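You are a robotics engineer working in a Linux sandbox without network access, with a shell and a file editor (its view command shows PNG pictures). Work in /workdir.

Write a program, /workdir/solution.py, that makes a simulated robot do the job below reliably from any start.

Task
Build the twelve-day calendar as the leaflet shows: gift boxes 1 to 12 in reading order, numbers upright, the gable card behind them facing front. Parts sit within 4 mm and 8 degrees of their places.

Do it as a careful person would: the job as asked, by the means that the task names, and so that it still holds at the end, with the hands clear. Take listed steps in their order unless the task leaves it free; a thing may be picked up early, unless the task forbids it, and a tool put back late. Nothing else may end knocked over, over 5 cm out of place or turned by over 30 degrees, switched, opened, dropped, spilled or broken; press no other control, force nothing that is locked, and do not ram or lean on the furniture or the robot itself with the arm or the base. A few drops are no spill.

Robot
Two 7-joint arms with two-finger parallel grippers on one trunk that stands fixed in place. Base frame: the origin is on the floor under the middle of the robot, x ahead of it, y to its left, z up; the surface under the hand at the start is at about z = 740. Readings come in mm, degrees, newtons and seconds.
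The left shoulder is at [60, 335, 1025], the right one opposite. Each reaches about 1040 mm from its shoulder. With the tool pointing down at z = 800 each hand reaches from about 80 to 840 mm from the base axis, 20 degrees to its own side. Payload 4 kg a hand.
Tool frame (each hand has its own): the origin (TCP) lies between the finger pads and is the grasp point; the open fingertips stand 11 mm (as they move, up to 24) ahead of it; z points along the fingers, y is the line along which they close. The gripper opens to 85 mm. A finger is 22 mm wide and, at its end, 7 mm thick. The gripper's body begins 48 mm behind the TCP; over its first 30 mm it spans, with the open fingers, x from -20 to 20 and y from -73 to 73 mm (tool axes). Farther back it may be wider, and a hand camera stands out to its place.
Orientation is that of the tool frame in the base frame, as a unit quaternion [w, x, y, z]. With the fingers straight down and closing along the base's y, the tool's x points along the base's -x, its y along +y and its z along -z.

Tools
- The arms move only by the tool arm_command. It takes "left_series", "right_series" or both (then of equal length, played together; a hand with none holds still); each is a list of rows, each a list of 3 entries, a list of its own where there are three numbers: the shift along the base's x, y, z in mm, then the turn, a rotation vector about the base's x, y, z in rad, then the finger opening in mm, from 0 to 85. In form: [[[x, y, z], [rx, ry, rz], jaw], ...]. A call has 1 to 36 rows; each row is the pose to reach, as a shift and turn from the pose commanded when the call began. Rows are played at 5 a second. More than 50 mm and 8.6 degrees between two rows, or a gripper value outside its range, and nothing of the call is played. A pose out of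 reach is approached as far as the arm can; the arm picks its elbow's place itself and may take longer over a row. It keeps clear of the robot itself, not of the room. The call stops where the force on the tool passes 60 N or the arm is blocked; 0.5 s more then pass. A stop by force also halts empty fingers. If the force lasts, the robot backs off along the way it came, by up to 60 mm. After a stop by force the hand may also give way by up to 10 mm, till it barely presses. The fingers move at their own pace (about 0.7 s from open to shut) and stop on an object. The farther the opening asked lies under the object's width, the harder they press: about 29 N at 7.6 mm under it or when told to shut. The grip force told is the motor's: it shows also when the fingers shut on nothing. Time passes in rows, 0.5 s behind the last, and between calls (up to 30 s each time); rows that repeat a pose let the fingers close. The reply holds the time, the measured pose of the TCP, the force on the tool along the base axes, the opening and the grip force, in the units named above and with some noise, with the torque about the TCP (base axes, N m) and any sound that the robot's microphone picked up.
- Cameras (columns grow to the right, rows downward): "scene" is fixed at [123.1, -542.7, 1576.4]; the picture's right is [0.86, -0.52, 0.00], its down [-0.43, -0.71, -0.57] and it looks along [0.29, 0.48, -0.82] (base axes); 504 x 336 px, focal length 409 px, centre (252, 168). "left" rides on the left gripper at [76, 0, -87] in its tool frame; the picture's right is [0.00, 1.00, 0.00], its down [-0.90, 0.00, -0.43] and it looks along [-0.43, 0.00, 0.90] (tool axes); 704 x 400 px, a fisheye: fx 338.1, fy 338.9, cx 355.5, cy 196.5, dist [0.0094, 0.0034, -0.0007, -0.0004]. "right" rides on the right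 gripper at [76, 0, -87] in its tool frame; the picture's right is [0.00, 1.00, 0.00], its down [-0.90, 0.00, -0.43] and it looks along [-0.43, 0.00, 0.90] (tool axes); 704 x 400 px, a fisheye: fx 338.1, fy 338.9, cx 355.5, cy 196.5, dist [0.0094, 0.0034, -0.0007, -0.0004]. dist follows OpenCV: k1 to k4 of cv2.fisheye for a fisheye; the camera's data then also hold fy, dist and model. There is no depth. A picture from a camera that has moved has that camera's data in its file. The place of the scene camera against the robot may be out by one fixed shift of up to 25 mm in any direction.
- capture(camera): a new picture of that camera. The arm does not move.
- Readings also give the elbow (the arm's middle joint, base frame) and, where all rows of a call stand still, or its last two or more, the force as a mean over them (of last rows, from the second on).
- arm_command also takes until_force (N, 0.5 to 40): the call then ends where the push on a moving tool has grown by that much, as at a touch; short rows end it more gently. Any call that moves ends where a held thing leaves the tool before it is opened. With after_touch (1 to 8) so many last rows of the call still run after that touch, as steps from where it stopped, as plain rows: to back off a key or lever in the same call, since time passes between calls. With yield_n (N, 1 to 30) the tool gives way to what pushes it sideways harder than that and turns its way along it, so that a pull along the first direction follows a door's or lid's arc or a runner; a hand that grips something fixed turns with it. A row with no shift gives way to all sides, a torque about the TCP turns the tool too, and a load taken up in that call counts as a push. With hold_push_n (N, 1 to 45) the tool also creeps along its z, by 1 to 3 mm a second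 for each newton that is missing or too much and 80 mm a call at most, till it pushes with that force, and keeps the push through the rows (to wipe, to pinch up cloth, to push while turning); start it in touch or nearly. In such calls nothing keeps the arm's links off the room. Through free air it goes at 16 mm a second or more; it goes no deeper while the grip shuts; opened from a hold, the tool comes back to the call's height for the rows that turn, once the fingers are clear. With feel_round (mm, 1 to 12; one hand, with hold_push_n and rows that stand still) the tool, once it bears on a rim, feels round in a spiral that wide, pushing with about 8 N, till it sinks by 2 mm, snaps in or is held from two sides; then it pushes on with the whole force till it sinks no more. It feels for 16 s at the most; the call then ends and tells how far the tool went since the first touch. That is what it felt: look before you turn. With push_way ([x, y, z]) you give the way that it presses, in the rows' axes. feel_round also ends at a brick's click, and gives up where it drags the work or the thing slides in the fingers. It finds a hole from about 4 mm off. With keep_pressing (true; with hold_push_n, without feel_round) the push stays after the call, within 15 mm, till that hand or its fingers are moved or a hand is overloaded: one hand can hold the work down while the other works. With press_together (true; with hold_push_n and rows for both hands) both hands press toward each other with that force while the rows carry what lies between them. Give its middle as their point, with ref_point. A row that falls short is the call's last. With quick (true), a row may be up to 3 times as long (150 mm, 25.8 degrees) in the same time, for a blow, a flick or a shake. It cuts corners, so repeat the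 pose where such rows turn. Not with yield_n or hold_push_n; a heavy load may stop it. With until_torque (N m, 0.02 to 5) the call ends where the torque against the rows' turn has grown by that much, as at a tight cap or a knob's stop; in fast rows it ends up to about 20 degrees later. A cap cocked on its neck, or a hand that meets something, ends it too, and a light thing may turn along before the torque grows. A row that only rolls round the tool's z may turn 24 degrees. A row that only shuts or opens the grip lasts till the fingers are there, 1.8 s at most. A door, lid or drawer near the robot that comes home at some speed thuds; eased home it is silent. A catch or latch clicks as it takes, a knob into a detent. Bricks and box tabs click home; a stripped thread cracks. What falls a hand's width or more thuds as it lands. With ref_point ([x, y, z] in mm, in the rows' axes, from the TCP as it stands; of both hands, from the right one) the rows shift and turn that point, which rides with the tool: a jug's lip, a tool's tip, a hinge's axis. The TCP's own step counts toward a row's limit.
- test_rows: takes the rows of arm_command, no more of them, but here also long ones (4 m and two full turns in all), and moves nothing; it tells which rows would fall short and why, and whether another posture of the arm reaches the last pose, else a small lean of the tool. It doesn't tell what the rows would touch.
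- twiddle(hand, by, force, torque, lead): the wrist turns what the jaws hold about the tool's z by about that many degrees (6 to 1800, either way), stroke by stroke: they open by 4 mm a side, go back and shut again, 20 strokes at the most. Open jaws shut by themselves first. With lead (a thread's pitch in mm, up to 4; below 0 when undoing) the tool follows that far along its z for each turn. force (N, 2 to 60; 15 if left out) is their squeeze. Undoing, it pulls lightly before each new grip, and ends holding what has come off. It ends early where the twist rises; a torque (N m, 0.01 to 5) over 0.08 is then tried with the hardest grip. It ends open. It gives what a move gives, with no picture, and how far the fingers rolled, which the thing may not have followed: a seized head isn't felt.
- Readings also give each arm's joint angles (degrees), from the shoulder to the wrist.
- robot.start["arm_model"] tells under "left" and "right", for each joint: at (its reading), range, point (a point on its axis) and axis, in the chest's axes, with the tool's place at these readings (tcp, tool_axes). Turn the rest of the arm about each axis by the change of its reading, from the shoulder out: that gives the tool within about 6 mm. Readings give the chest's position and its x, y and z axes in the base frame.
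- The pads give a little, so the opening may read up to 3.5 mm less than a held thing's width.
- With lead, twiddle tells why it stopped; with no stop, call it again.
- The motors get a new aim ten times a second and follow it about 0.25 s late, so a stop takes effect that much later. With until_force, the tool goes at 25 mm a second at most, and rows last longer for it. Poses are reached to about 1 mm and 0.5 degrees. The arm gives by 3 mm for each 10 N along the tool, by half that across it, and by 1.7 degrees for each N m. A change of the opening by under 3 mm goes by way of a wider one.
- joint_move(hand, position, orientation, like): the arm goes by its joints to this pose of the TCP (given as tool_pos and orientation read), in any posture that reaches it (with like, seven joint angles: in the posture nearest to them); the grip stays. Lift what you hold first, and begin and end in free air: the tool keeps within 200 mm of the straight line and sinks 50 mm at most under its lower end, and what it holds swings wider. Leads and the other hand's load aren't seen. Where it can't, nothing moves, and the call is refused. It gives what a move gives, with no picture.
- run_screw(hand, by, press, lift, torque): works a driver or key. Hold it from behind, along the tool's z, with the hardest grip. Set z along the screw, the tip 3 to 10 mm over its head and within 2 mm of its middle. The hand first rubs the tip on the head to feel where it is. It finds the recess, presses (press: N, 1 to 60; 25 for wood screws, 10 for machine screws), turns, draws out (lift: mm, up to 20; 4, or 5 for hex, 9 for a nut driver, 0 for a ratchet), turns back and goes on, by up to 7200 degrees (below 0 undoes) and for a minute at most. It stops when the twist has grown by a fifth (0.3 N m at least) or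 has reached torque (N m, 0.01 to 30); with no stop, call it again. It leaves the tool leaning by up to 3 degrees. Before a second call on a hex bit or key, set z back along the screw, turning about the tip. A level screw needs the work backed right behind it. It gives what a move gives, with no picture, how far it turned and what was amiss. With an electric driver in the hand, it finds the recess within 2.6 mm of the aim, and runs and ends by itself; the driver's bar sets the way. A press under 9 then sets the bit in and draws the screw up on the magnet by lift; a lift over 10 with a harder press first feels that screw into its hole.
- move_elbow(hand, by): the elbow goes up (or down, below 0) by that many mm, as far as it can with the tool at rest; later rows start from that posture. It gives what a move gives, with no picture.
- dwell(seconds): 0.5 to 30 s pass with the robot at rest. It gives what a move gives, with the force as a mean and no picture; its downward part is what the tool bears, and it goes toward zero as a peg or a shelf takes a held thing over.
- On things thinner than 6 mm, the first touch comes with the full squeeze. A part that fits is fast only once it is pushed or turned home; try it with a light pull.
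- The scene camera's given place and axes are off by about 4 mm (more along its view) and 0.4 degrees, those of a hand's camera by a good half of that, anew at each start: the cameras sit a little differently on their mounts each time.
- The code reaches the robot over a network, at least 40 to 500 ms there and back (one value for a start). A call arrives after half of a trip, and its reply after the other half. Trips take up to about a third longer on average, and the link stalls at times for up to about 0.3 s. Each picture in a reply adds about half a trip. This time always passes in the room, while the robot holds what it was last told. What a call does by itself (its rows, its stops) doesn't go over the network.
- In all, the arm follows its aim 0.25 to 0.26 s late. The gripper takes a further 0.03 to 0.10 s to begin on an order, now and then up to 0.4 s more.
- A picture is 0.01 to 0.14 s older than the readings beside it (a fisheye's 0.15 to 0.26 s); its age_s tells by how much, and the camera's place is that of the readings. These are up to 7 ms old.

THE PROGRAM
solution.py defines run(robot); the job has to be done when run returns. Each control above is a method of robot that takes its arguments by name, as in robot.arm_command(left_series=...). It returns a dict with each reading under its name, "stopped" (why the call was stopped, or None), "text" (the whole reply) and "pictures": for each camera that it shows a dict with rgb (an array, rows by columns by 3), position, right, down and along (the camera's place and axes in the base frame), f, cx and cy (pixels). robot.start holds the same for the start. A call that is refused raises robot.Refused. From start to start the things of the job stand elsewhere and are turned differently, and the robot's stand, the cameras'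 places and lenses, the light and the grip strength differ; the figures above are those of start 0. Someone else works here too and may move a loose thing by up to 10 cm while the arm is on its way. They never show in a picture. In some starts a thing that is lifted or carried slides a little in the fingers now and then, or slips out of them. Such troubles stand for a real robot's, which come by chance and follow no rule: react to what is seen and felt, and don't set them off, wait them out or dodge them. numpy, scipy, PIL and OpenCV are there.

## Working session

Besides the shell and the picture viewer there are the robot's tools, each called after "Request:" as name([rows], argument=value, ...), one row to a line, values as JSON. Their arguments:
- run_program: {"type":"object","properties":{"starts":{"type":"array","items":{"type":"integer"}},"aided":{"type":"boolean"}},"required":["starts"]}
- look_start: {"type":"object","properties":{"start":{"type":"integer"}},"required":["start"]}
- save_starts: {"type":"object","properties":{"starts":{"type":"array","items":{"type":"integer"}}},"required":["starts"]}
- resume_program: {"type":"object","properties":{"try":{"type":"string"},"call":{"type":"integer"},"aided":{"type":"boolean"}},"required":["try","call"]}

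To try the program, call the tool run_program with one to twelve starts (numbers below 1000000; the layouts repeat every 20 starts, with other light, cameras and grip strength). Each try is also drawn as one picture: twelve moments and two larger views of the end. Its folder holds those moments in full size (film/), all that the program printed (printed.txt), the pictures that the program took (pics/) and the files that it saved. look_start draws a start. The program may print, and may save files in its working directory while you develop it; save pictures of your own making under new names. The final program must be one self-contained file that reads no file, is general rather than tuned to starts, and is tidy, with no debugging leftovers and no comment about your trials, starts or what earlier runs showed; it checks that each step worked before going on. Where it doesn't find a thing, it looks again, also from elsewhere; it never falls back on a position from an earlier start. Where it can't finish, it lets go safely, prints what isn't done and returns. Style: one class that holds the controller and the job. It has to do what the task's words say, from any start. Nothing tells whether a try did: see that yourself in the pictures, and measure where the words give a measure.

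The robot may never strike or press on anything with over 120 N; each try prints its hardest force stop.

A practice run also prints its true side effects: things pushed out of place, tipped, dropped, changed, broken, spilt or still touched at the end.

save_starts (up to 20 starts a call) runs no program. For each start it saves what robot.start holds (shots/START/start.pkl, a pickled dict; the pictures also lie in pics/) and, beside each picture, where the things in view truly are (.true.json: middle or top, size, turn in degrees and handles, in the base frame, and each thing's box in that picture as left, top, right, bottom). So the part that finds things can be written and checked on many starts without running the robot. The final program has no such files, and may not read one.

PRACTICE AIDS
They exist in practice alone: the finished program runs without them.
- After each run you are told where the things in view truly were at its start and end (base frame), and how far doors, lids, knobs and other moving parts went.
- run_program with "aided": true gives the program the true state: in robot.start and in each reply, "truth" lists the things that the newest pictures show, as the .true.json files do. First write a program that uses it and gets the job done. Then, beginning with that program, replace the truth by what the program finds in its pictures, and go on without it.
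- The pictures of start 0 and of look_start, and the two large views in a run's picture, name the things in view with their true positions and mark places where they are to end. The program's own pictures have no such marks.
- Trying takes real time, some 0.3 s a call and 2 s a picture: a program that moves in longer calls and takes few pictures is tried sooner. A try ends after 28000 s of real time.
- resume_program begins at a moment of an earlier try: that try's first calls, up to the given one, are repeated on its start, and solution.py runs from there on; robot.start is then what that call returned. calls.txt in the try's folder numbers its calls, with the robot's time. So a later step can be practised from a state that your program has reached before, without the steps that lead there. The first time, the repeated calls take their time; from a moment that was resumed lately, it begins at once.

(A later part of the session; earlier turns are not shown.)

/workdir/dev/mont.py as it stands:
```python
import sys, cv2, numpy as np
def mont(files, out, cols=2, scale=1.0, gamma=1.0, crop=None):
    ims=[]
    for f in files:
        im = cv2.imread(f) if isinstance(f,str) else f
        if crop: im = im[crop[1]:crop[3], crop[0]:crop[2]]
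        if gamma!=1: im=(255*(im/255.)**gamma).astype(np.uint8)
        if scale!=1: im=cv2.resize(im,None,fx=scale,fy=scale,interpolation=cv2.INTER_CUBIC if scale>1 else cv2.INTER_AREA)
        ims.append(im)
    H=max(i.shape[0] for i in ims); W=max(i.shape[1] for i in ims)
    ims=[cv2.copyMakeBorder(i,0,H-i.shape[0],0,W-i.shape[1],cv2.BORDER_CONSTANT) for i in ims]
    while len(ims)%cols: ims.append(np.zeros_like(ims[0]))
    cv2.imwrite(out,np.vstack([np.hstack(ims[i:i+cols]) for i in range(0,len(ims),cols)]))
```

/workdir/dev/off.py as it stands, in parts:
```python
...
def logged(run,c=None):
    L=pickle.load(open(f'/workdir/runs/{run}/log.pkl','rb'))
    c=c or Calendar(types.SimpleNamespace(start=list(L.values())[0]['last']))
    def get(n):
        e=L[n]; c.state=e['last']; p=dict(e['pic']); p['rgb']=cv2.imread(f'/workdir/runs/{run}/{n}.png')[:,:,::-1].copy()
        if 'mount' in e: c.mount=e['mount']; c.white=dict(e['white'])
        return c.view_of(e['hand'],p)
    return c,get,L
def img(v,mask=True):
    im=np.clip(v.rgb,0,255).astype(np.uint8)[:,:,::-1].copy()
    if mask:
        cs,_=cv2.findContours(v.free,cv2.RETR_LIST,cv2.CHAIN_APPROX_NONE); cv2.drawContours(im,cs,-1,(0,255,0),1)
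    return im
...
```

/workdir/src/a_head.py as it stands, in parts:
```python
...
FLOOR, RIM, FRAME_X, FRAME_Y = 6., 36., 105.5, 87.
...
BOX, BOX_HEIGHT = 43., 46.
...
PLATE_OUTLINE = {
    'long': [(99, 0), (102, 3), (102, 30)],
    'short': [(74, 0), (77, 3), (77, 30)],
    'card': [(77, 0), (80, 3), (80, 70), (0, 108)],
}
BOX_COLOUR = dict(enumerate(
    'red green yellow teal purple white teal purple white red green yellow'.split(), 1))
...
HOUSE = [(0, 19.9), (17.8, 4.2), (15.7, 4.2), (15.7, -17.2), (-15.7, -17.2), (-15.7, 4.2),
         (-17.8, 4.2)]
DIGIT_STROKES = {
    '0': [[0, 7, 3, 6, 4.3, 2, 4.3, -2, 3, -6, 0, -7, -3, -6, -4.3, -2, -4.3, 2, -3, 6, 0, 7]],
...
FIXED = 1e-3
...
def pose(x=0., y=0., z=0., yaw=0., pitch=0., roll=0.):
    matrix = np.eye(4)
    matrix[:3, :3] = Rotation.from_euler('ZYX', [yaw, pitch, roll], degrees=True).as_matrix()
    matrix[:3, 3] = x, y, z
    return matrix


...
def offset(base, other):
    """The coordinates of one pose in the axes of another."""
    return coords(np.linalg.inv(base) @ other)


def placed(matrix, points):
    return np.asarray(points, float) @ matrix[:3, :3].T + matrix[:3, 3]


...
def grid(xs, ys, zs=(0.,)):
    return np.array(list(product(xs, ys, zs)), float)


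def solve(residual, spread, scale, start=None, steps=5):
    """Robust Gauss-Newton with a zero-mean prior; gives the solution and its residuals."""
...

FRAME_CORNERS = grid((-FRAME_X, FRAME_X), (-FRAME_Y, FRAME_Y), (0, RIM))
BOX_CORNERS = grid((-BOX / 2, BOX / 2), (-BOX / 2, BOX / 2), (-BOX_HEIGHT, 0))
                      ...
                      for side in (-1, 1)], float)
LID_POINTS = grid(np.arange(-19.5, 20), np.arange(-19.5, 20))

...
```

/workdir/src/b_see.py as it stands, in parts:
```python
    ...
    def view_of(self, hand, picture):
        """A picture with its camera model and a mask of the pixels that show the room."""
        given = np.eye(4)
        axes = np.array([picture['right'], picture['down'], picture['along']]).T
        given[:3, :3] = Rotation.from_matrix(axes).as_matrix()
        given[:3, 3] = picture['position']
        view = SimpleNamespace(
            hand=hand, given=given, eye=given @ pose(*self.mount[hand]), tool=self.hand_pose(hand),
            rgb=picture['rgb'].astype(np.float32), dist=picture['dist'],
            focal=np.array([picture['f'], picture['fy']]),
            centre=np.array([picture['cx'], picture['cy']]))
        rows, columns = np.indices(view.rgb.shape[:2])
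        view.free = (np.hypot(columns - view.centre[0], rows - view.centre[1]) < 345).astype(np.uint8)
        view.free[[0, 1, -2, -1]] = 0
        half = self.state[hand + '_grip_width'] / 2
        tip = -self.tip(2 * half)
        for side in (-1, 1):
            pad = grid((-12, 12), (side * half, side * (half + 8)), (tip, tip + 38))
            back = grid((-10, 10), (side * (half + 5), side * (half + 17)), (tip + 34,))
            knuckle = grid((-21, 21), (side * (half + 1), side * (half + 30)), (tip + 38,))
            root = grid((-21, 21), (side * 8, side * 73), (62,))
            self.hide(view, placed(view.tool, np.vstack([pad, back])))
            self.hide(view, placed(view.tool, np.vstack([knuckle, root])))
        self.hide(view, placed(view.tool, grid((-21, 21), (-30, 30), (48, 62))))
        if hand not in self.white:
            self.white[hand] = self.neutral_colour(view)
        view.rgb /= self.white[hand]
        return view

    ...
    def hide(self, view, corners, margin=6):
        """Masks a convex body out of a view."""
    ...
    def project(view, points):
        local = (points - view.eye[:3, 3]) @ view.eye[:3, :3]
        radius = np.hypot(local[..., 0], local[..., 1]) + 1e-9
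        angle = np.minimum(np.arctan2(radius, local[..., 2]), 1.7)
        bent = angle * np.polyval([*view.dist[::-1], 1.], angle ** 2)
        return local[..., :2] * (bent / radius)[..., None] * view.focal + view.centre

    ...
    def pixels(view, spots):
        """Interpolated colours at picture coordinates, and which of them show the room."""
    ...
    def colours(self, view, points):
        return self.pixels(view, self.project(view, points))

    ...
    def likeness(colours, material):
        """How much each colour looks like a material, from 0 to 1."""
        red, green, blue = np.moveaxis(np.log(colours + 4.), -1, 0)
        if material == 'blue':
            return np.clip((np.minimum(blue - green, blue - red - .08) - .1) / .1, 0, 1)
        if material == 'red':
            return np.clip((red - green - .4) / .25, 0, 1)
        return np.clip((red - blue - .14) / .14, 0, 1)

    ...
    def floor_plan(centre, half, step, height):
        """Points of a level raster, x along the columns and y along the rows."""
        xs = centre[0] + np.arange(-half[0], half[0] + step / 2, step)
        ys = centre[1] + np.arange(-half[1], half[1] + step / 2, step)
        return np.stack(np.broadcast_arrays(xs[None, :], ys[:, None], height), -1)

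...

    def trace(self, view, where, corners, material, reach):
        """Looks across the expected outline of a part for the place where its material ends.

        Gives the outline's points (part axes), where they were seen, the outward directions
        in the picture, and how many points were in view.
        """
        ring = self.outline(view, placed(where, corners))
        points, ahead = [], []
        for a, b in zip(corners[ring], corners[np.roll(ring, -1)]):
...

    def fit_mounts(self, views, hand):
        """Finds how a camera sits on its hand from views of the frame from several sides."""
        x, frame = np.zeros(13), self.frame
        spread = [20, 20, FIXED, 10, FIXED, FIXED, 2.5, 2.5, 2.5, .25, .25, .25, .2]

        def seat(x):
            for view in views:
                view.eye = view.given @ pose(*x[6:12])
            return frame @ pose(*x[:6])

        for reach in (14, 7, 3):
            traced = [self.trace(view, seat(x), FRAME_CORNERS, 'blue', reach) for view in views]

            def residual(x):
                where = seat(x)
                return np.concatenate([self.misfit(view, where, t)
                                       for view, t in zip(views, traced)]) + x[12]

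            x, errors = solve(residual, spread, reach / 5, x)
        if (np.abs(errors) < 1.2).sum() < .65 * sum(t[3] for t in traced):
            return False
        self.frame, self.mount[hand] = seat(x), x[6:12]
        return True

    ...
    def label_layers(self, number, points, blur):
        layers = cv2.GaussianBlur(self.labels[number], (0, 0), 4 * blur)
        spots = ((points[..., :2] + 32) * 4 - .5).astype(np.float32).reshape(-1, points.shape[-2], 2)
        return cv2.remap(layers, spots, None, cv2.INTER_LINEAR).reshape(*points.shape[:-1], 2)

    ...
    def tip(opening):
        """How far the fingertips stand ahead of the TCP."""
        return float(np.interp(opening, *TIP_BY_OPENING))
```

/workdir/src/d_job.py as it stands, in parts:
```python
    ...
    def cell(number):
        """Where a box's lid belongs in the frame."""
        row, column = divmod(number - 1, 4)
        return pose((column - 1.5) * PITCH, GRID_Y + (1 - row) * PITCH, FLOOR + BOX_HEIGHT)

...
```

```bash
cd /workdir && cat dev/harness.py && cat dev/off.py && cat mk.sh && ls runs runs/009_start0 | head -120
```

```text
# ---------------------------------------------------------------- DEV HARNESS
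import pickle as _pickle, traceback as _tb, time as _time
np.set_printoptions(suppress=True, linewidth=220, precision=2)
_out = open('out.txt', 'w'); _log = {}; _G = SimpleNamespace(calls=0, truth=None)
def _fmt(a):
    if isinstance(a, np.ndarray): return '[' + ' '.join('%.1f' % x for x in a.ravel()) + ']'
    if isinstance(a, (float, np.floating)): return '%.2f' % a
    if isinstance(a, dict): return '{' + ', '.join(f'{k}:{_fmt(v)}' for k, v in a.items()) + '}'
    return str(a)[:150]
def _note(self, *a):
    print('#%d %.0fs' % (_G.calls, self.state['clock']), *[_fmt(x) for x in a], file=_out, flush=True)
Calendar.note = _note
class _Spy:
    def __init__(s, r): s.r = r; s.start = r.start; s.Refused = r.Refused; s.prev = None
    def __getattr__(s, n):
        f = getattr(s.r, n)
        def g(**k):
            _G.calls += 1
            rep = f(**k)
            if rep.get('truth'): _G.truth = rep['truth']
            if n != 'capture':
                odd = [l for l in rep['text'].split('\n') if not l.startswith(('clock', 'left_', 'right_', 'chest', 'left joints', 'right joints')) and 'changed by as much' not in l]
                if odd: print('   !! #%d' % _G.calls, n, ' | '.join(odd)[:300], file=_out, flush=True)
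            return rep
        return g
_view_of = Calendar.view_of
def _logged_view(self, hand, picture):
    v = _view_of(self, hand, picture); name = 'p%03d' % _G.calls
    pic = dict(picture); rgb = pic.pop('rgb'); cv2.imwrite(name + '.png', rgb[:, :, ::-1])
    _log[name] = dict(pic=pic, hand=hand, truth=_G.truth, last={k: x for k, x in self.state.items() if k not in ('pictures', 'arm_model')},
                      mount={h: m.copy() for h, m in self.mount.items()}, white=dict(self.white), frame=self.frame, rack=self.rack, boxes=dict(self.boxes))
    _pickle.dump(_log, open('log.pkl', 'wb'))
    return v
Calendar.view_of = _logged_view
def _debug_shot(self, tag):
    v = self.shoot(self.active)
    near = sorted((t for t in _G.truth or [] if 'frame' not in t['name']), key=lambda t: np.linalg.norm(np.array(t['centre']) - v.tool[:3, 3]))[:1]
    self.note('   shot', tag, [(t['name'], placed(np.linalg.inv(v.tool), t['centre']).round(0).tolist(), t['centre'], t['yaw'], t['tilt']) for t in near])
Calendar.debug_shot = _debug_shot
_run = run
def run(robot):
    t = _time.time()
    try: _run(_Spy(robot))
    except Exception: print(_tb.format_exc(), file=_out, flush=True); print('CRASH')
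    print('real time %.0f s' % (_time.time() - t), file=_out, flush=True)
import sys, pickle, json, time, cv2, numpy as np, types, glob
sys.path.insert(0,'/workdir/dev')
from mont import mont
np.set_printoptions(suppress=True,linewidth=200,precision=2)
src=''.join(open(f).read() for f in sorted(glob.glob('/workdir/src/*.py')))
open('/tmp/core.py','w').write(src); sys.path.insert(0,'/tmp')
from core import *
def shot(s):
    d=pickle.load(open(f'/workdir/shots/{s}/start.pkl','rb'))
    c=Calendar(types.SimpleNamespace(start=d))
    T=json.load(open(f'/workdir/shots/{s}/pics/000_scene.true.json'))['things']
    return c,[c.view_of(h,d['pictures'][h]) for h in HANDS],T
def logged(run,c=None):
    L=pickle.load(open(f'/workdir/runs/{run}/log.pkl','rb'))
    c=c or Calendar(types.SimpleNamespace(start=list(L.values())[0]['last']))
    def get(n):
        e=L[n]; c.state=e['last']; p=dict(e['pic']); p['rgb']=cv2.imread(f'/workdir/runs/{run}/{n}.png')[:,:,::-1].copy()
        if 'mount' in e: c.mount=e['mount']; c.white=dict(e['white'])
        return c.view_of(e['hand'],p)
    return c,get,L
def img(v,mask=True):
    im=np.clip(v.rgb,0,255).astype(np.uint8)[:,:,::-1].copy()
    if mask:
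        cs,_=cv2.findContours(v.free,cv2.RETR_LIST,cv2.CHAIN_APPROX_NONE); cv2.drawContours(im,cs,-1,(0,255,0),1)
    return im
def draw(c,v,im,where,corners,col=(0,0,255),k=1):
    W=placed(where,corners); ring=c.outline(v,W)
    for a,b in zip(ring,np.roll(ring,-1)):
        uv=(c.project(v,W[a]+np.linspace(0,1,15)[:,None]*(W[b]-W[a]))+.5)*k-.5
        cv2.polylines(im,[(uv*16).astype(np.int32)],False,col,1,cv2.LINE_AA,4)
#!/bin/bash
cd /workdir; cat src/*.py dev/harness.py > solution.py; python3 -m py_compile solution.py
runs:
002_start1
003_start0
004_start0
005_start0
005_start1
006_start0
009_start0

runs/009_start0:
calls.txt
film
film.png
log.pkl
out.txt
p004.png
p006.png
p009.png
p011.png
p014.png
p018.png
p020.png
p023.png
p025.png
p030.png
p032.png
p035.png
p042.png
p046.png
p049.png
p054.png
p056.png
p059.png
p061.png
p065.png
p068.png
p073.png
p075.png
p078.png
p081.png
p085.png
p088.png
p093.png
p095.png
p098.png
p100.png
p104.png
p107.png
p112.png
p114.png
p117.png
p124.png
p128.png
p132.png
p134.png
p136.png
p142.png
p149.png
p151.png
p157.png
p168.png
p170.png
p176.png
p184.png
p186.png
p192.png
p202.png
p204.png
p210.png
p219.png
p221.png
p227.png
p235.png
p237.png
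p243.png
p252.png
p254.png
p260.png
p266.png
p268.png
p274.png
p280.png
pics
printed.txt
solution.py
```

```bash
cd /workdir && cat runs/009_start0/out.txt | cut -c1-220; cat dev/mont.py
```

```text
#23 54s survey [520.6 -61.3 746.0 -89.7 0.0 0.0] [475.0 192.0 758.0 -90.0 0.0 0.0] {left:[0.6 -1.1 1.6 0.7 -0.0 -0.2], right:[1.8 2.7 -3.2 0.0 -0.1 -0.2]} [1, 2, 3, 4, 5, 6, 7, 8, 9, 11, 12]
#25 59s racked [-1.8 -0.2 0.0 0.3 0.0 0.0] 0.60
#28 67s down True None [-0.4 0.0 -0.4 -0.2 -0.1 -0.1]
#29 68s grip 2.90 [0.3, 1.3, -0.2]
#30 68s    shot gripped [('long divider', [26.0, -0.0, -24.0], [500.0, 194.0, 773.0], -90.0, 0)]
#32 70s    shot lifted [('long divider', [25.0, -0.0, -24.0], [501.0, 194.0, 796.0], -90.0, 0)]
#34 75s carried True None
#35 75s held [0.4 0.4 0.0 -0.8 0.0 0.0] 1.00
#35 75s frame [-0.2 0.7 0.0 -0.1 0.0 0.0] 1.01
#41 82s settled [-0.5 0.2 33.1 -0.1 -0.1 0.1]
#42 82s    shot above [('long divider', [26.0, 1.0, -24.0], [539.0, -60.0, 800.0], -89.0, 0)]
#43 86s inserted False [-1.0 -0.5 0.1 -0.1 0.2 -0.4] [-0.1, 0.8, 0.2]
#46 89s    shot released [('long divider', [26.0, -0.0, -74.0], [539.0, -60.0, 767.0], -89.0, 0)]
#49 93s racked [-0.5 -0.7 0.0 -0.2 0.0 0.0] 0.59
#52 101s down True None [-0.3 -0.0 -0.6 -0.3 -0.1 0.1]
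#53 103s grip 2.80 [0.1, -0.2, -0.7]
#54 103s    shot gripped [('long divider', [69.0, -0.0, -27.0], [550.0, 195.0, 773.0], -90.0, 1)]
#56 104s    shot lifted [('long divider', [68.0, -0.0, -27.0], [550.0, 194.0, 795.0], -90.0, 0)]
#58 109s carried True None
#59 109s held [0.6 -0.5 0.0 -0.3 0.0 0.0] 0.83
#59 109s frame [0.1 0.2 0.0 0.2 0.0 0.0] 0.88
#60 110s settled [-0.3 -0.1 32.8 0.1 -0.2 -0.0]
#61 110s    shot above [('long divider', [68.0, 0.0, -27.0], [491.0, -61.0, 800.0], -90.0, 0)]
#62 114s inserted False [-0.0 -1.3 2.0 0.2 -0.2 -0.0] [0.1, -0.2, 0.4]
#65 117s    shot released [('long divider', [69.0, 1.0, -77.0], [490.0, -60.0, 767.0], -89.0, 0)]
#68 122s racked [1.3 0.0 0.0 -0.0 0.0 0.0] 0.52
#71 130s down True None [-0.1 0.9 0.9 0.0 0.2 0.0]
#72 131s grip 3.00 [0.7, 0.2, 0.1]
#73 131s    shot gripped [('short divider', [0.0, -0.0, -25.0], [450.0, 193.0, 773.0], -90.0, 0)]
#75 133s    shot lifted [('short divider', [0.0, 0.0, -25.0], [450.0, 192.0, 795.0], -90.0, 0)]
#77 139s carried True None
#78 139s held [-0.3 -0.1 0.0 -0.6 0.0 0.0] 0.88
#78 139s frame [-0.9 -2.0 0.0 -0.3 0.0 0.0] 0.99
#80 141s settled [-0.2 0.1 33.9 -0.2 0.1 0.1]
#81 141s    shot above [('short divider', [1.0, 1.0, -26.0], [513.0, -12.0, 800.0], -180.0, 0)]
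#82 145s inserted True [1.0 -0.1 0.1 -0.1 -0.0 0.0] [1.2, 0.5, 2.4]
#85 148s    shot released [('short divider', [2.0, 1.0, -75.0], [512.0, -11.0, 767.0], -179.0, 0)]
#88 152s racked [-0.2 -0.3 0.0 0.0 0.0 0.0] 0.52
#91 159s down True None [0.6 -1.0 -0.1 0.3 0.0 -0.2]
#92 161s grip 2.60 [0.1, -0.3, 0.2]
#93 161s    shot gripped [('short divider', [1.0, 0.0, -24.0], [398.0, 192.0, 773.0], -90.0, 0)]
#95 163s    shot lifted [('short divider', [-0.0, -0.0, -24.0], [398.0, 193.0, 795.0], -90.0, 0)]
#97 168s carried True None
#98 168s held [0.9 -0.3 0.0 -0.4 0.0 0.0] 0.85
#98 168s frame [-0.6 0.0 0.0 0.1 0.0 0.0] 0.98
#99 170s settled [-0.0 -0.2 32.9 -0.4 -0.2 -0.1]
#100 170s    shot above [('short divider', [0.0, 0.0, -24.0], [514.0, -60.0, 800.0], -180.0, 0)]
#101 174s inserted False [0.6 0.3 0.2 0.0 -0.1 -0.1] [0.3, -0.3, 0.5]
#104 177s    shot released [('short divider', [0.0, -0.0, -74.0], [513.0, -60.0, 767.0], -179.0, 0)]
#107 181s racked [1.3 -1.2 0.0 -0.1 0.0 0.0] 0.51
#110 188s down True None [0.3 0.7 -1.1 -0.1 0.1 0.1]
#111 190s grip 2.70 [0.9, -0.1, 0.5]
#112 190s    shot gripped [('short divider', [0.0, -0.0, -23.0], [347.0, 192.0, 773.0], -90.0, 0)]
#114 192s    shot lifted [('short divider', [-0.0, 0.0, -23.0], [349.0, 191.0, 796.0], -90.0, 0)]
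#116 198s carried True None
#117 198s held [0.8 0.5 0.0 -0.7 0.0 0.0] 0.88
#117 198s frame [0.0 0.9 0.0 -0.0 0.0 0.0] 0.97
#123 204s settled [-0.1 -0.9 32.0 0.2 0.1 0.1]
#124 204s    shot above [('short divider', [-0.0, -0.0, -23.0], [514.0, -110.0, 799.0], 1.0, 0)]
#125 208s inserted True [1.0 -0.2 0.0 0.2 -0.1 -0.3] [0.8, -0.3, 2.6]
#128 211s    shot released [('short divider', [-2.0, -1.0, -72.0], [515.0, -109.0, 767.0], 1.0, 0)]
#136 225s box 1 right 270 [-0.0 -0.2 0.0 -0.0 0.0 0.0] 0.94
#139 230s grip True [35.6 36.5] 42.30 [0.3, 0.2, 0.1]
#141 234s carried True None
#142 234s held [0.9 1.8 2.7 -0.8 1.0 2.3] 0.76
#142 234s frame [1.0 -1.3 0.0 0.8 0.0 0.0] 0.97
#144 237s settled [-0.2 0.7 33.5 0.1 -0.0 -0.1]
#145 240s inserted False -1.00 [-1.7 -0.4 4.0 0.1 -0.0 0.1] [0.3, 0.1, 0.8]
#149 243s placed [-0.7 0.5 7.1 0.3 -2.6 4.6] 0.83
#151 247s box 2 right 0 [-0.3 0.2 0.0 -0.3 0.0 0.0] 0.98
#154 252s grip True [35.8 77.5] 41.90 [0.2, 0.3, 2.0]
#156 256s carried True None
#157 256s held [3.2 -0.1 -4.2 -0.6 -2.6 -0.2] 0.91
#157 256s frame [0.3 -0.4 0.0 0.5 0.0 0.0] 0.98
#163 263s settled [-0.6 -0.0 32.8 -0.4 0.0 -0.2]
#164 265s inserted False -1.00 [0.1 0.2 24.7 -0.4 0.2 -0.2] [0.6, -0.5, 1.2]
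#168 268s placed [3.9 -0.8 -4.4 -1.3 18.4 1.5] 0.07
#170 271s box 3 right 180 [-0.2 -0.9 0.0 0.1 0.0 0.0] 0.96
#173 276s grip True [43.4 77.5] 42.10 [0.1, -0.9, 0.7]
#175 282s carried True None
#176 282s held [3.6 -0.4 3.3 2.6 -2.7 -4.8] 0.75
#176 282s frame [-0.4 -0.8 0.0 0.0 0.0 0.0] 0.91
#179 286s settled [-0.0 -0.0 33.1 -0.2 0.3 0.1]
#180 287s inserted False -1.00 [0.4 0.1 33.3 -0.2 0.3 0.1] [-1.1, -2.2, 1.0]
#184 291s placed [2.9 -0.1 6.6 3.3 -2.9 -6.8] 0.11
#186 297s box 4 right 0 [-0.3 0.1 0.0 -0.1 0.0 0.0] 0.93
#189 302s grip True [77.5 36.7] 41.80 [-0.3, 0.1, 0.0]
#191 305s carried True None
#192 305s held [4.7 0.1 -5.6 -0.9 -5.5 -0.3] 0.85
#192 305s frame [-1.0 1.2 0.0 0.0 0.0 0.0] 1.00
#197 311s settled [-0.3 -0.1 31.2 -0.0 0.2 0.2]
#198 314s inserted True -1.00 [-1.3 1.0 -2.3 -0.0 0.2 0.2] [0.7, -0.5, -0.9]
#202 317s placed [2.8 -0.5 -5.7 -0.9 -9.8 -1.7] 0.14
#204 321s box 5 right 270 [-1.4 1.1 0.0 0.3 0.0 0.0] 0.95
#207 326s grip True [77.5 77.5] 42.00 [-0.3, 0.2, 0.7]
#209 329s carried True None
#210 329s held [0.5 -0.3 0.1 0.2 -0.2 0.4] 0.77
#210 329s frame [-7.4 0.6 0.0 0.9 0.0 0.0] 0.89
#214 334s settled [0.3 0.3 33.6 -0.3 0.1 0.2]
#215 337s inserted True -1.00 [-0.5 -0.2 0.3 0.2 0.0 -0.0] [0.7, 0.3, 0.4]
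#219 340s placed [-0.7 1.8 5.1 0.2 -0.5 3.9] 0.93
#221 344s box 6 right 0 [-0.8 0.5 0.0 0.4 0.0 0.0] 0.95
#224 349s grip True [35.9 77.5] 42.00 [-0.3, -0.5, 1.6]
#226 352s carried True None
#227 352s held [1.7 0.1 -2.7 -0.9 -1.9 -1.8] 0.88
#227 352s frame [0.2 0.4 0.0 0.0 0.0 0.0] 0.97
#230 356s settled [0.0 -0.4 33.1 -0.1 0.1 0.1]
#231 357s inserted False 8.72 [-0.0 -0.1 32.4 -0.1 0.1 0.1] [0.5, 0.0, 2.3]
#235 360s placed [8.4 -1.6 -17.2 -4.8 10.9 -6.2] 0.05
#237 364s box 7 right 0 [-0.9 -2.0 0.0 0.3 0.0 0.0] 0.96
#240 369s grip True [77.5 77.5] 41.90 [0.0, 0.1, 0.4]
#242 373s carried True None
#243 373s held [2.4 -0.3 -2.3 0.7 -1.9 1.6] 0.87
#243 373s frame [-0.0 0.1 0.0 2.3 0.0 0.0] 0.98
#247 378s settled [0.2 -0.3 33.6 -0.1 0.2 -0.1]
#248 380s inserted False 9.74 [0.0 0.2 28.3 -0.1 0.2 -0.1] [0.2, 0.0, 0.2]
#252 383s placed [5.6 -0.6 -10.7 0.8 -5.2 3.9] 0.04
#254 386s box 8 right 0 [-1.8 1.0 0.0 0.9 0.0 0.0] 0.96
#257 391s grip True [77.5 77.5] 41.80 [0.3, -0.3, 1.1]
#259 395s carried True None
#260 395s held [2.5 0.3 -3.0 1.8 -2.9 2.0] 0.86
#260 395s frame [0.0 0.3 0.0 0.0 0.0 0.0] 0.71
#261 396s settled [-0.0 0.6 33.6 0.1 -0.1 -0.1]
#262 398s inserted False 8.61 [1.1 -0.6 27.9 0.1 -0.3 -0.1] [-0.5, 0.0, 0.6]
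#266 401s placed [2.2 0.8 -4.2 3.0 -2.3 2.2] 0.10
#268 405s box 9 right 270 [-1.7 0.8 0.0 -1.1 0.0 0.0] 0.95
#271 410s grip True [77.5 77.5] 42.00 [0.9, 0.6, 0.8]
#273 414s carried True None
#274 414s held [1.3 3.4 4.9 0.5 0.3 4.9] 0.84
#274 414s frame [0.0 -0.2 0.0 0.0 0.0 0.0] 0.26
#275 415s settled [-0.3 0.4 35.6 -0.3 -0.1 0.1]
#276 416s inserted False -1.00 [-0.2 0.3 35.6 -0.3 -0.1 0.2] [-0.3, -0.9, 0.7]
#280 420s placed [0.6 8.9 14.2 -1.6 4.4 15.7] 0.04
Traceback (most recent call last):
  File "solution.py", line 965, in run
    try: _run(_Spy(robot))
         ~~~~^^^^^^^^^^^^^
  File "solution.py", line 920, in run
    Calendar(robot).build()
    ~~~~~~~~~~~~~~~~~~~~~^^
  File "solution.py", line 913, in build
    self.set_box(number)
    ~~~~~~~~~~~~^^^^^^^^
  File "solution.py", line 891, in set_box
    options = self.box_options(number, self.boxes[number], goal, True)
                                       ~~~~~~~~~~^^^^^^^^
KeyError: 10

real time 584 s
import sys, cv2, numpy as np
def mont(files, out, cols=2, scale=1.0, gamma=1.0, crop=None):
    ims=[]
    for f in files:
        im = cv2.imread(f) if isinstance(f,str) else f
        if crop: im = im[crop[1]:crop[3], crop[0]:crop[2]]
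        if gamma!=1: im=(255*(im/255.)**gamma).astype(np.uint8)
        if scale!=1: im=cv2.resize(im,None,fx=scale,fy=scale,interpolation=cv2.INTER_CUBIC if scale>1 else cv2.INTER_AREA)
        ims.append(im)
    H=max(i.shape[0] for i in ims); W=max(i.shape[1] for i in ims)
    ims=[cv2.copyMakeBorder(i,0,H-i.shape[0],0,W-i.shape[1],cv2.BORDER_CONSTANT) for i in ims]
    while len(ims)%cols: ims.append(np.zeros_like(ims[0]))
    cv2.imwrite(out,np.vstack([np.hstack(ims[i:i+cols]) for i in range(0,len(ims),cols)]))
```

```bash
cd /workdir/dev && cat > t6.py <<'E'
from off import *
c,get,L=logged('009_start0')
ims=[img(get(n)) for n in ['p136','p142','p149','p151','p157','p168']]
mont(ims,'/workdir/view/m.png',2,1.0)
E
python3 t6.py
```

```text
(no output)
```

View /workdir/view/m.png

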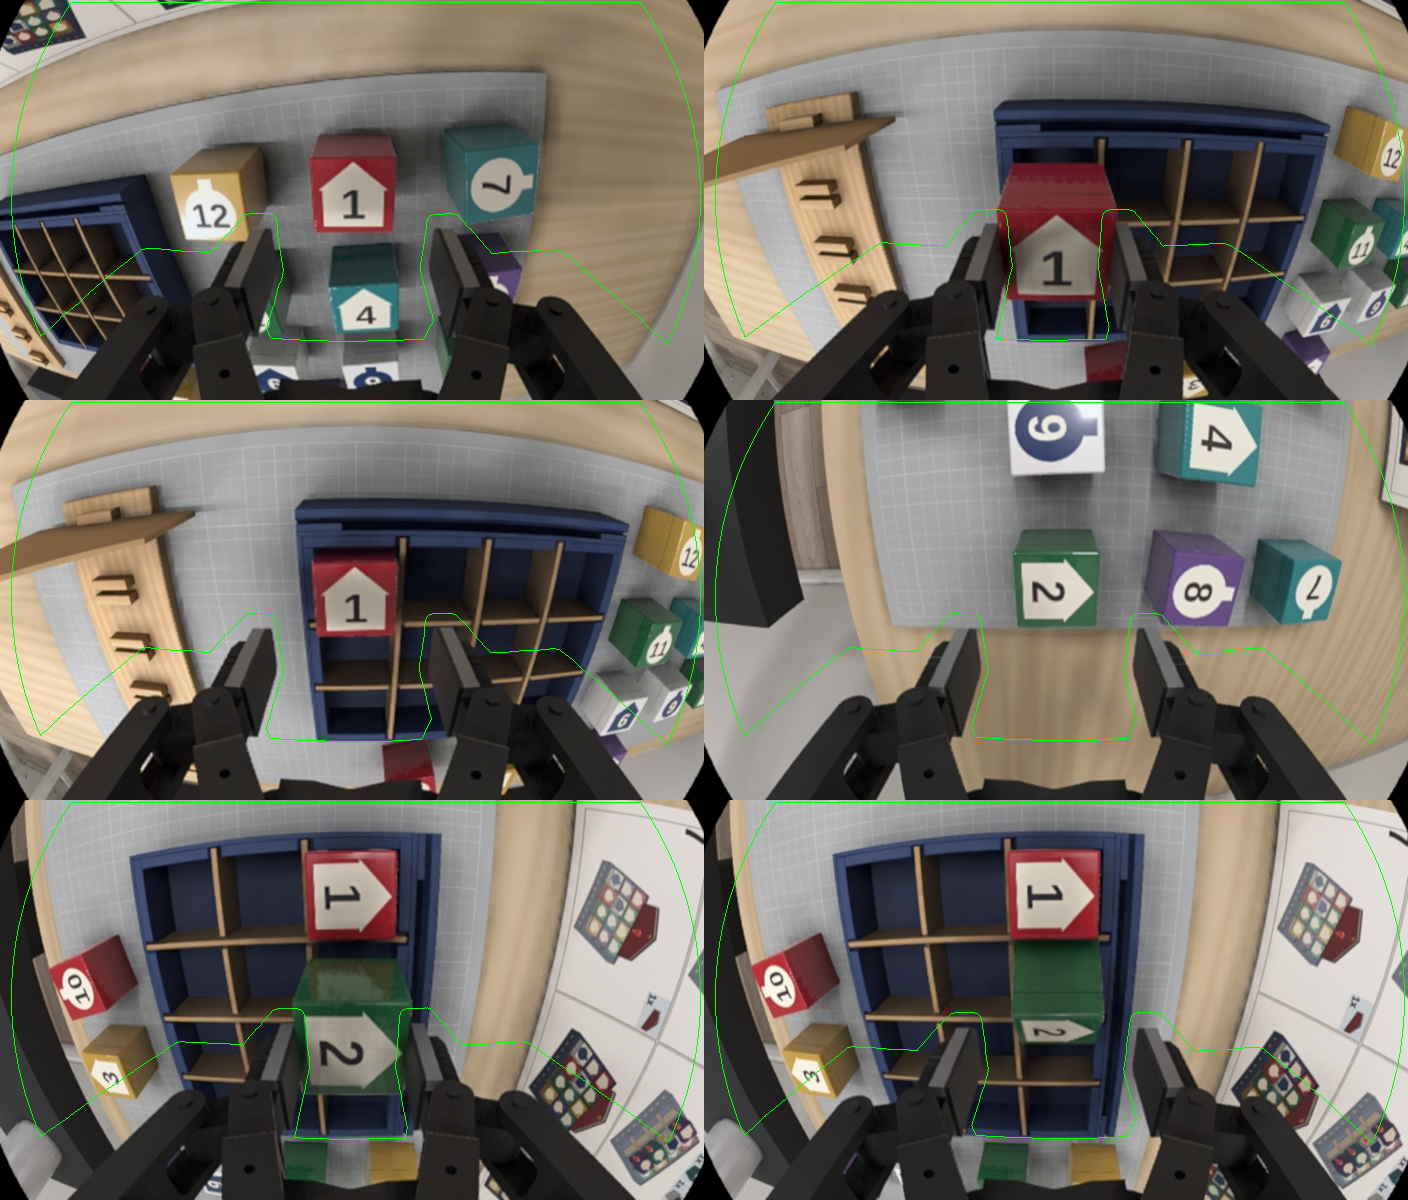

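```bash
cd /workdir/dev && cat > t6.py <<'E'
from off import *
c,get,L=logged('009_start0')
held={1:('p142',270),2:('p157',0),3:('p176',180),4:('p192',0),5:('p210',270),6:('p227',0),7:('p243',0),8:('p260',0),9:('p274',270)}
table={1:'p136',2:'p151',3:'p170',4:'p186',5:'p204',6:'p221',7:'p237',8:'p254',9:'p268'}
ims=[]
plan=c.floor_plan((0,0),(26,26),.2,0.)[::-1]
def rect(v,w,n):
    col,seen=c.colours(v,placed(w,plan))
    im=np.clip(col*1.2,0,255).astype(np.uint8)[:,:,::-1].copy()
    lay=c.label_layers(n,plan,.2)
    for k,cc in ((0,(0,255,0)),(1,(0,255,255))):
        cs,_=cv2.findContours((lay[...,k]>.5).astype(np.uint8),cv2.RETR_LIST,cv2.CHAIN_APPROX_NONE); cv2.drawContours(im,cs,-1,cc,1)
    cv2.rectangle(im,(22,22),(238,238),(255,255,0),1)
    return im
for n in (1,2,3,4,7):
    v=get(table[n]); src=L[held[n][0]]['boxes'][n]
    ims.append(rect(v,src,n))
for n in (1,2,3,4,7):
    p,turn=held[n]; v=get(p)
    w=v.tool@pose(0,0,-(c.tip(BOX)-11),-turn)
    t=L[p]['truth']
    print(n,[ (x['name'],placed(np.linalg.inv(v.tool),x['centre']).round(1),x['yaw'],x['tilt'],x.get('size')) for x in t if np.linalg.norm(np.array(x['centre'])-v.tool[:3,3])<45])
    ims.append(rect(v,w,n))
mont(ims,'/workdir/view/m.png',5,1.0)
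E
python3 t6.py
```

```text
1 [('gift box', array([ -0.4,   0.1, -34. ]), -90.0, 0, [43.0, 43.0, 46.0])]
2 [('gift box', array([ -1.3,   0.2, -35.7]), -89.0, 1, [43.0, 43.0, 46.0])]
3 [('gift box', array([ -0.9,   0.2, -34.9]), -88.0, 1, [43.0, 43.0, 46.0])]
4 [('gift box', array([ -0.5,   0.2, -33. ]), -89.0, 0, [43.0, 43.0, 46.0])]
7 [('gift box', array([  0. ,   0.1, -34.4]), -88.0, 0, [43.0, 43.0, 46.0])]
```

View /workdir/view/m.png

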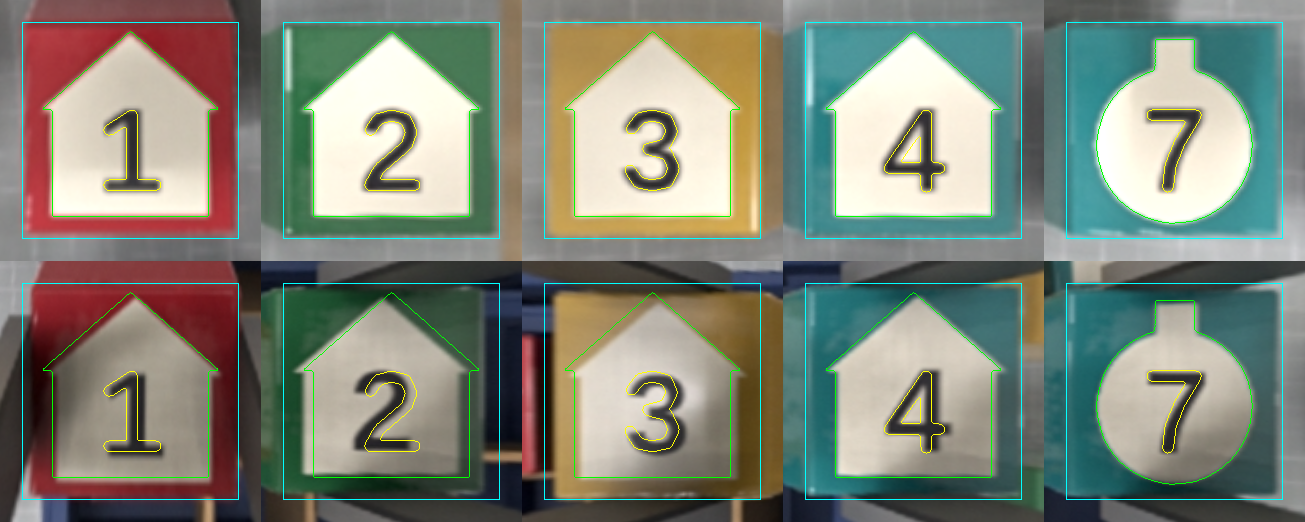

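```bash
cd /workdir && python3 - <<'E'
import re
s=open('src/b_see.py').read()
a=s.index("    def trace(self"); b=s.index("    def fit_mounts(")
new='''    def trace(self, view, where, shape, reach):
        """Looks across the expected outline of a shape for the place where its material ends.

        Gives the outline's points (part axes), where they were seen, the outward directions
        in the picture, and how many points were in view.
        """
        edges = shape.edges
        if edges is None:
            ring = shape.corners[self.outline(view, placed(where, shape.corners))]
            edges = np.stack([ring, np.roll(ring, -1, 0)], 1)
        lengths = np.linalg.norm(np.diff(self.project(view, placed(where, edges)), axis=1), axis=2)
        counts = np.maximum(lengths.ravel() // 4, 1).astype(int)
        along = np.concatenate([(np.arange(count) + 1) / (count + 1) for count in counts])
        first, last = np.moveaxis(np.repeat(edges, counts, 0), 1, 0)
        points = first + along[:, None] * (last - first)
        spots = self.project(view, placed(where, points))
        tangent = self.project(view, placed(where, points + .001 * (last - first))) - spots
        normal = tangent[:, ::-1] * [1, -1] / (np.linalg.norm(tangent, axis=1, keepdims=True) + 1e-12)
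        steps = np.arange(-reach - 3, reach + 3.1, .5)
        colours, seen = self.pixels(view, spots[:, None] + steps[:, None] * normal[:, None])
        change = np.linalg.norm(gaussian_filter1d(colours, 1.5, axis=1, order=1), axis=2)
        like = self.likeness(colours, shape.material)
        ends = np.clip(np.roll(like, 4, 1) - np.roll(like, -5, 1), 0, 1)
        peak = (change >= np.roll(change, 1, 1)) & (change > np.roll(change, -1, 1))
        usable = peak & np.roll(seen, 4, 1) & np.roll(seen, -5, 1) & (np.abs(steps) <= reach)
        score = change * ends * usable * (1 - .4 * np.abs(steps) / reach)
        k, i = score.argmax(1).clip(1, len(steps) - 2), np.arange(len(points))
        before, top, after = change[i, k - 1], change[i, k], change[i, k + 1]
        shift = steps[k] + .25 * (before - after) / np.minimum(before - 2 * top + after, -1e-6)
        found = (score[i, k] > 1.5) & (ends[i, k] > .4)
        in_view = seen[:, np.abs(steps) <= 2.5].all(1).sum()
        return points[found], (spots + shift[:, None] * normal)[found], normal[found], in_view

    def misfit(self, view, where, traced):
        points, seen_at, normal, _ = traced
        return ((self.project(view, placed(where, points)) - seen_at) * normal).sum(1)

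    def fit_outline(self, views, where, shape, spread, reaches=(12, 6, 3)):
        """Fits a part's pose to its outline; gives it and the share of the outline that agrees."""
        x = np.zeros(7)
        for reach in reaches:
            traced = [self.trace(view, where @ pose(*x[:6]), shape, reach) for view in views]

            def residual(x):
                return np.concatenate([self.misfit(view, where @ pose(*x[:6]), t)
                                       for view, t in zip(views, traced)]) + x[6]

            x, errors = solve(residual, [*spread, .1], reach / 5, x)
        share = (np.abs(errors) < 1.2).sum() / max(sum(t[3] for t in traced), 30)
        self.last_fit = x, errors
        return where @ pose(*x[:6]), share

'''
s=s[:a]+new+s[b:]
s=s.replace("self.trace(view, seat(x), FRAME_CORNERS, 'blue', reach)","self.trace(view, seat(x), FRAME, reach)")
s=s.replace("""        if material == 'red':""","""        if material in ('pale', 'dark'):
            return np.minimum(red, np.minimum(green, blue)) / (.3 if material == 'pale' else -.3)
        if material == 'red':""")
open('src/b_see.py','w').write(s)
h=open('src/a_head.py').read()
a=h.index("FRAME_CORNERS = "); b=h.index("LID_POINTS =")
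h=h[:a]+'''def solid(corners, material):
    """A convex shape, seen by its silhouette."""
    return SimpleNamespace(corners=np.array(corners, float), edges=None, material=material)


def mirrored(outline, ys):
    return [(side * x, y, z) for x, z in outline for side in (-1, 1) for y in ys]


def label(number):
    """The house or bauble on a box's lid, as edges that run clockwise."""
    corners = np.pad(HOUSE if number <= 6 else BAUBLE, ((0, 0), (0, 1)))
    edges = np.stack([corners, np.roll(corners, -1, 0)], 1)
    edges = edges[np.linalg.norm(edges[:, 0] - edges[:, 1], axis=1) > 2.15]
    return SimpleNamespace(corners=corners, edges=edges,
                           material='dark' if BOX_COLOUR[number] == 'white' else 'pale')


FRAME = solid(grid((-FRAME_X, FRAME_X), (-FRAME_Y, FRAME_Y), (0, RIM)), 'blue')
PLATE = {kind: solid(mirrored(outline, (-1.5, 1.5)), 'wood')
         for kind, outline in PLATE_OUTLINE.items()}
CARD_FACE = solid(mirrored(((77, 0), (80, 3), (80, 63), (0, 101)), (-1.5,)), 'red')
LABEL = {number: label(number) for number in BOX_COLOUR}
BOX_CORNERS = grid((-BOX / 2, BOX / 2), (-BOX / 2, BOX / 2), (-BOX_HEIGHT, 0))
'''+h[b:]
h=h.replace("DIGIT_STROKES = {","""BAUBLE = [(4, 18.2), *((15.6 * np.sin(a), 15.6 * np.cos(a) - 3) for a in np.linspace(.26, 6.023, 38)),
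          (-4, 18.2)]
DIGIT_STROKES = {""")
open('src/a_head.py','w').write(h)
s=open('src/b_see.py').read()
s=s.replace("(tip, tip + 38))\n            back","(tip, tip + 38))\n            back").replace("self.hide(view, placed(view.tool, np.vstack([pad, back])))","self.hide(view, placed(view.tool, np.vstack([pad, back])), 3)")
open('src/b_see.py','w').write(s)
E
cd dev; cat > t6.py <<'E'
from off import *
c,get,L=logged('009_start0')
held={1:('p142',270),2:('p157',0),3:('p176',180),4:('p192',0),5:('p210',270),6:('p227',0),7:('p243',0),8:('p260',0),9:('p274',270)}
table={1:'p136',2:'p151',3:'p170',4:'p186',5:'p204',6:'p221',7:'p237',8:'p254',9:'p268'}
for n in table:
    v=get(table[n]); src=L[held[n][0]]['boxes'][n]
    w,sh=c.fit_outline([v],src,LABEL[n],(5,5,5,5,5,5),(6,3,2))
    print('table',n,offset(src,w),'%.2f'%sh,'%.2f'%c.last_fit[0][6],'rms %.2f'%c.last_fit[1].std(),len(c.last_fit[1]))
for n in held:
    p,turn=held[n]; v=get(p)
    w0=v.tool@pose(0,0,-(c.tip(BOX)-11),-turn)
    t=[x for x in L[p]['truth'] if np.linalg.norm(np.array(x['centre'])-v.tool[:3,3])<45][0]
    w,sh=c.fit_outline([v],w0,LABEL[n],(5,5,5,5,5,5),(8,4,2))
    print('held',n,offset(v.tool,w@pose(yaw=turn)),'%.2f'%sh,'%.2f'%c.last_fit[0][6],'rms %.2f'%c.last_fit[1].std(),len(c.last_fit[1]),'centre err',v.tool[:3,:3].T@(placed(w,(0,0,-23))-t['centre']),t['tilt'])
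for n,p in ((1,'p149'),(4,'p202'),(5,'p219')):
    v=get(p); w0=L[p]['frame']@c.cell(n)
    w,sh=c.fit_outline([v],w0,LABEL[n],(5,5,5,5,5,5),(8,4,2))
    print('placed',n,offset(w0,w),sh)
E
python3 t6.py
```

```text
table 1 [-0.06  0.45  1.41  0.07  0.08  2.69] 1.00 0.01 rms 0.13 52
table 2 [ 0.81 -0.24 -1.8   0.11 -1.74  0.15] 1.00 -0.01 rms 0.15 54
table 3 [-0.98 -0.27 -2.4  -0.14  2.66  0.59] 1.00 -0.01 rms 0.13 53
table 4 [ 0.73 -0.21 -1.74  0.08 -2.22  0.08] 1.00 -0.01 rms 0.17 54
table 5 [ 0.09  0.59  1.44 -0.36  0.45  3.26] 1.00 0.01 rms 0.14 52
table 6 [ 1.44 -0.08 -3.   -0.29 -1.35 -0.16] 1.00 -0.01 rms 0.14 53
table 7 [-0.21  0.11  0.26 -0.31 -0.37 -0.15] 1.00 0.01 rms 0.11 45
table 8 [-0.06  0.03 -0.19 -0.18 -0.91 -0.21] 1.00 0.04 rms 0.19 45
table 9 [-0.1  -0.27 -0.55  0.29  0.07  0.27] 1.00 -0.02 rms 0.20 45
held 1 [  1.86   0.8  -12.14  -0.69  -0.88  -0.1 ] 1.00 0.00 rms 0.11 69 centre err [ 2.57  0.68 -1.14] 0
held 2 [  1.57  -0.24 -16.21  -0.08  -3.53   0.68] 0.95 -0.01 rms 0.14 58 centre err [ 4.29 -0.19 -3.47] 1
held 3 [  2.1    0.95 -15.7    0.2   -4.02  -0.  ] 0.95 -0.01 rms 0.10 56 centre err [ 4.6   0.73 -3.74] 1
held 4 [  3.19  -0.14 -14.47  -0.34  -4.04   0.36] 0.97 -0.01 rms 0.09 56 centre err [ 5.32 -0.22 -4.41] 0
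held 5 [  1.95   0.38 -12.19  -0.21  -0.1   -0.32] 1.00 -0.00 rms 0.09 68 centre err [ 2.47  0.83 -1.98] 0
held 6 [  2.13   0.06 -15.99  -0.17  -3.4   -0.15] 0.98 -0.01 rms 0.14 64 centre err [ 5.28 -0.46 -4.26] 1
held 7 [  2.18  -0.36 -13.65  -0.87  -2.67   0.45] 1.00 0.04 rms 0.13 38 centre err [ 3.25 -0.3  -2.23] 0
held 8 [  2.86   0.36 -14.62  -0.12  -2.71   0.49] 1.00 0.05 rms 0.13 39 centre err [ 3.75  0.67 -2.59] 1
held 9 [  2.16   1.1  -13.81   0.25  -1.44   0.47] 1.00 0.02 rms 0.14 48 centre err [ 2.39  0.41 -1.8 ] 1
placed 1 [-1.03 -3.03  1.14  1.11  1.16  2.16] 1.0
placed 4 [-5.27  1.17 -1.98  0.99 -3.16  1.  ] 1.0
placed 5 [-0.77 -0.05  1.37 -0.31  0.17  1.57] 1.0
```

```bash
cd /workdir/dev; cat > t6.py <<'E'
from off import *
c,get,L=logged('009_start0')
held={1:('p142',270),2:('p157',0),3:('p176',180),4:('p192',0),5:('p210',270),6:('p227',0),7:('p243',0),8:('p260',0),9:('p274',270)}
ims=[]
def line(v,im,a,b,col,k,x0,y0):
    uv=(c.project(v,a+np.linspace(0,1,15)[:,None]*(b-a))-[x0,y0]+.5)*k-.5
    cv2.polylines(im,[(uv*16).astype(np.int32)],False,col,1,cv2.LINE_AA,4)
for n in (7,8,9):
    p,turn=held[n]; v=get(p)
    t=[x for x in L[p]['truth'] if np.linalg.norm(np.array(x['centre'])-v.tool[:3,3])<45][0]
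    w0=v.tool@pose(0,0,-(c.tip(BOX)-11),-turn)
    w,sh=c.fit_outline([v],w0,LABEL[n],(5,5,FIXED,5,FIXED,FIXED),(8,4,2))
    print(n,offset(v.tool,w@pose(yaw=turn)),sh,c.last_fit[0][6],c.last_fit[1])
    print(L[p]['pic'], offset(v.tool,v.given))
    k=3;x0,y0=275,140
    im=cv2.resize(img(v,False)[y0:y0+180,x0:x0+160],None,fx=k,fy=k,interpolation=cv2.INTER_CUBIC)
    im=(255*(im/255.)**.7).astype(np.uint8)
    W=placed(w,BOX_CORNERS)
    for i in range(8):
        for j in range(i):
            if (BOX_CORNERS[i]!=BOX_CORNERS[j]).sum()==1: line(v,im,W[i],W[j],(0,255,255),k,x0,y0)
    for a,b in placed(w,LABEL[n].edges): line(v,im,a,b,(0,0,255),k,x0,y0)
    ims.append(im)
mont(ims,'/workdir/view/m.png',3,1.0)
E
python3 t6.py
```

```text
7 [  0.26  -0.35 -10.88  -0.65   0.     0.  ] 1.027027027027027 -0.031095858820542572 [-0.44 -0.47 -0.52  0.53  0.24  0.12  0.07 -0.04 -0.08  0.04 -0.18 -0.23 -0.32  0.    0.3   0.41  0.61  0.74  0.95  0.77  0.61  0.33  0.25  0.04 -0.28 -0.37 -0.64 -0.23 -0.    0.02  0.2   0.41  0.46
  0.69 -0.1  -0.13 -0.15 -0.32]
{'position': array([510.7,  -2.9, 950.8]), 'right': array([1.  , 0.04, 0.  ]), 'down': array([ 0.04, -0.9 ,  0.43]), 'along': array([ 0.02, -0.43, -0.9 ]), 'f': 338.1, 'cx': 355.5, 'cy': 196.5, 'fy': 338.9, 'dist': array([ 0.01,  0.  , -0.  , -0.  ]), 'model': 'fisheye', 'age_s': 0.184} [-75.2   -0.66  87.41  90.05  -0.01 154.49]
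8 [  0.27   0.25 -10.88   0.01   0.     0.  ] 0.8974358974358975 -0.0730061924884138 [-0.37 -0.4  -0.42 -0.38  0.53  0.31  0.31  0.07  0.09  0.12 -0.13 -0.15 -0.18  0.32  0.63  0.7   0.94  1.17  1.3   1.53  1.82  1.37  1.25  0.93  0.62  0.43  0.1  -0.14 -0.23 -0.16  0.    0.09  0.08
  0.24  0.46  0.59 -0.22 -0.27 -0.29 -0.35]
{'position': array([513.9, -48.5, 950.7]), 'right': array([1.  , 0.08, 0.  ]), 'down': array([ 0.07, -0.9 ,  0.43]), 'along': array([ 0.04, -0.43, -0.9 ]), 'f': 338.1, 'cx': 355.5, 'cy': 196.5, 'fy': 338.9, 'dist': array([ 0.01,  0.  , -0.  , -0.  ]), 'model': 'fisheye', 'age_s': 0.189} [-75.17   0.13  86.93  90.03   0.04 154.54]
9 [  0.13   1.09 -10.88   0.03   0.     0.  ] 1.0 -0.28599350166455856 [-0.12 -0.14 -0.14  0.2   0.12  0.26  0.32  0.5   0.58  0.65  0.73  0.24  0.38  0.46  0.4   0.43  0.31  0.27  0.04  0.14 -0.15  0.04  0.05  0.32  0.27  0.53  0.68  0.76  0.95  1.    0.9   0.89  1.02
  1.    0.76  0.6   0.49  0.24  0.15  0.2  -0.12 -0.13 -0.14 -0.03 -0.07 -0.07 -0.08 -0.07]
{'position': array([536.2,  23.4, 949.1]), 'right': array([ 0.08, -1.  ,  0.  ]), 'down': array([-0.9 , -0.08,  0.43]), 'along': array([-0.43, -0.04, -0.9 ]), 'f': 338.1, 'cx': 355.5, 'cy': 196.5, 'fy': 338.9, 'dist': array([ 0.01,  0.  , -0.  , -0.  ]), 'model': 'fisheye', 'age_s': 0.199} [-75.37   0.82  86.95  89.98  -0.04 154.57]
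```

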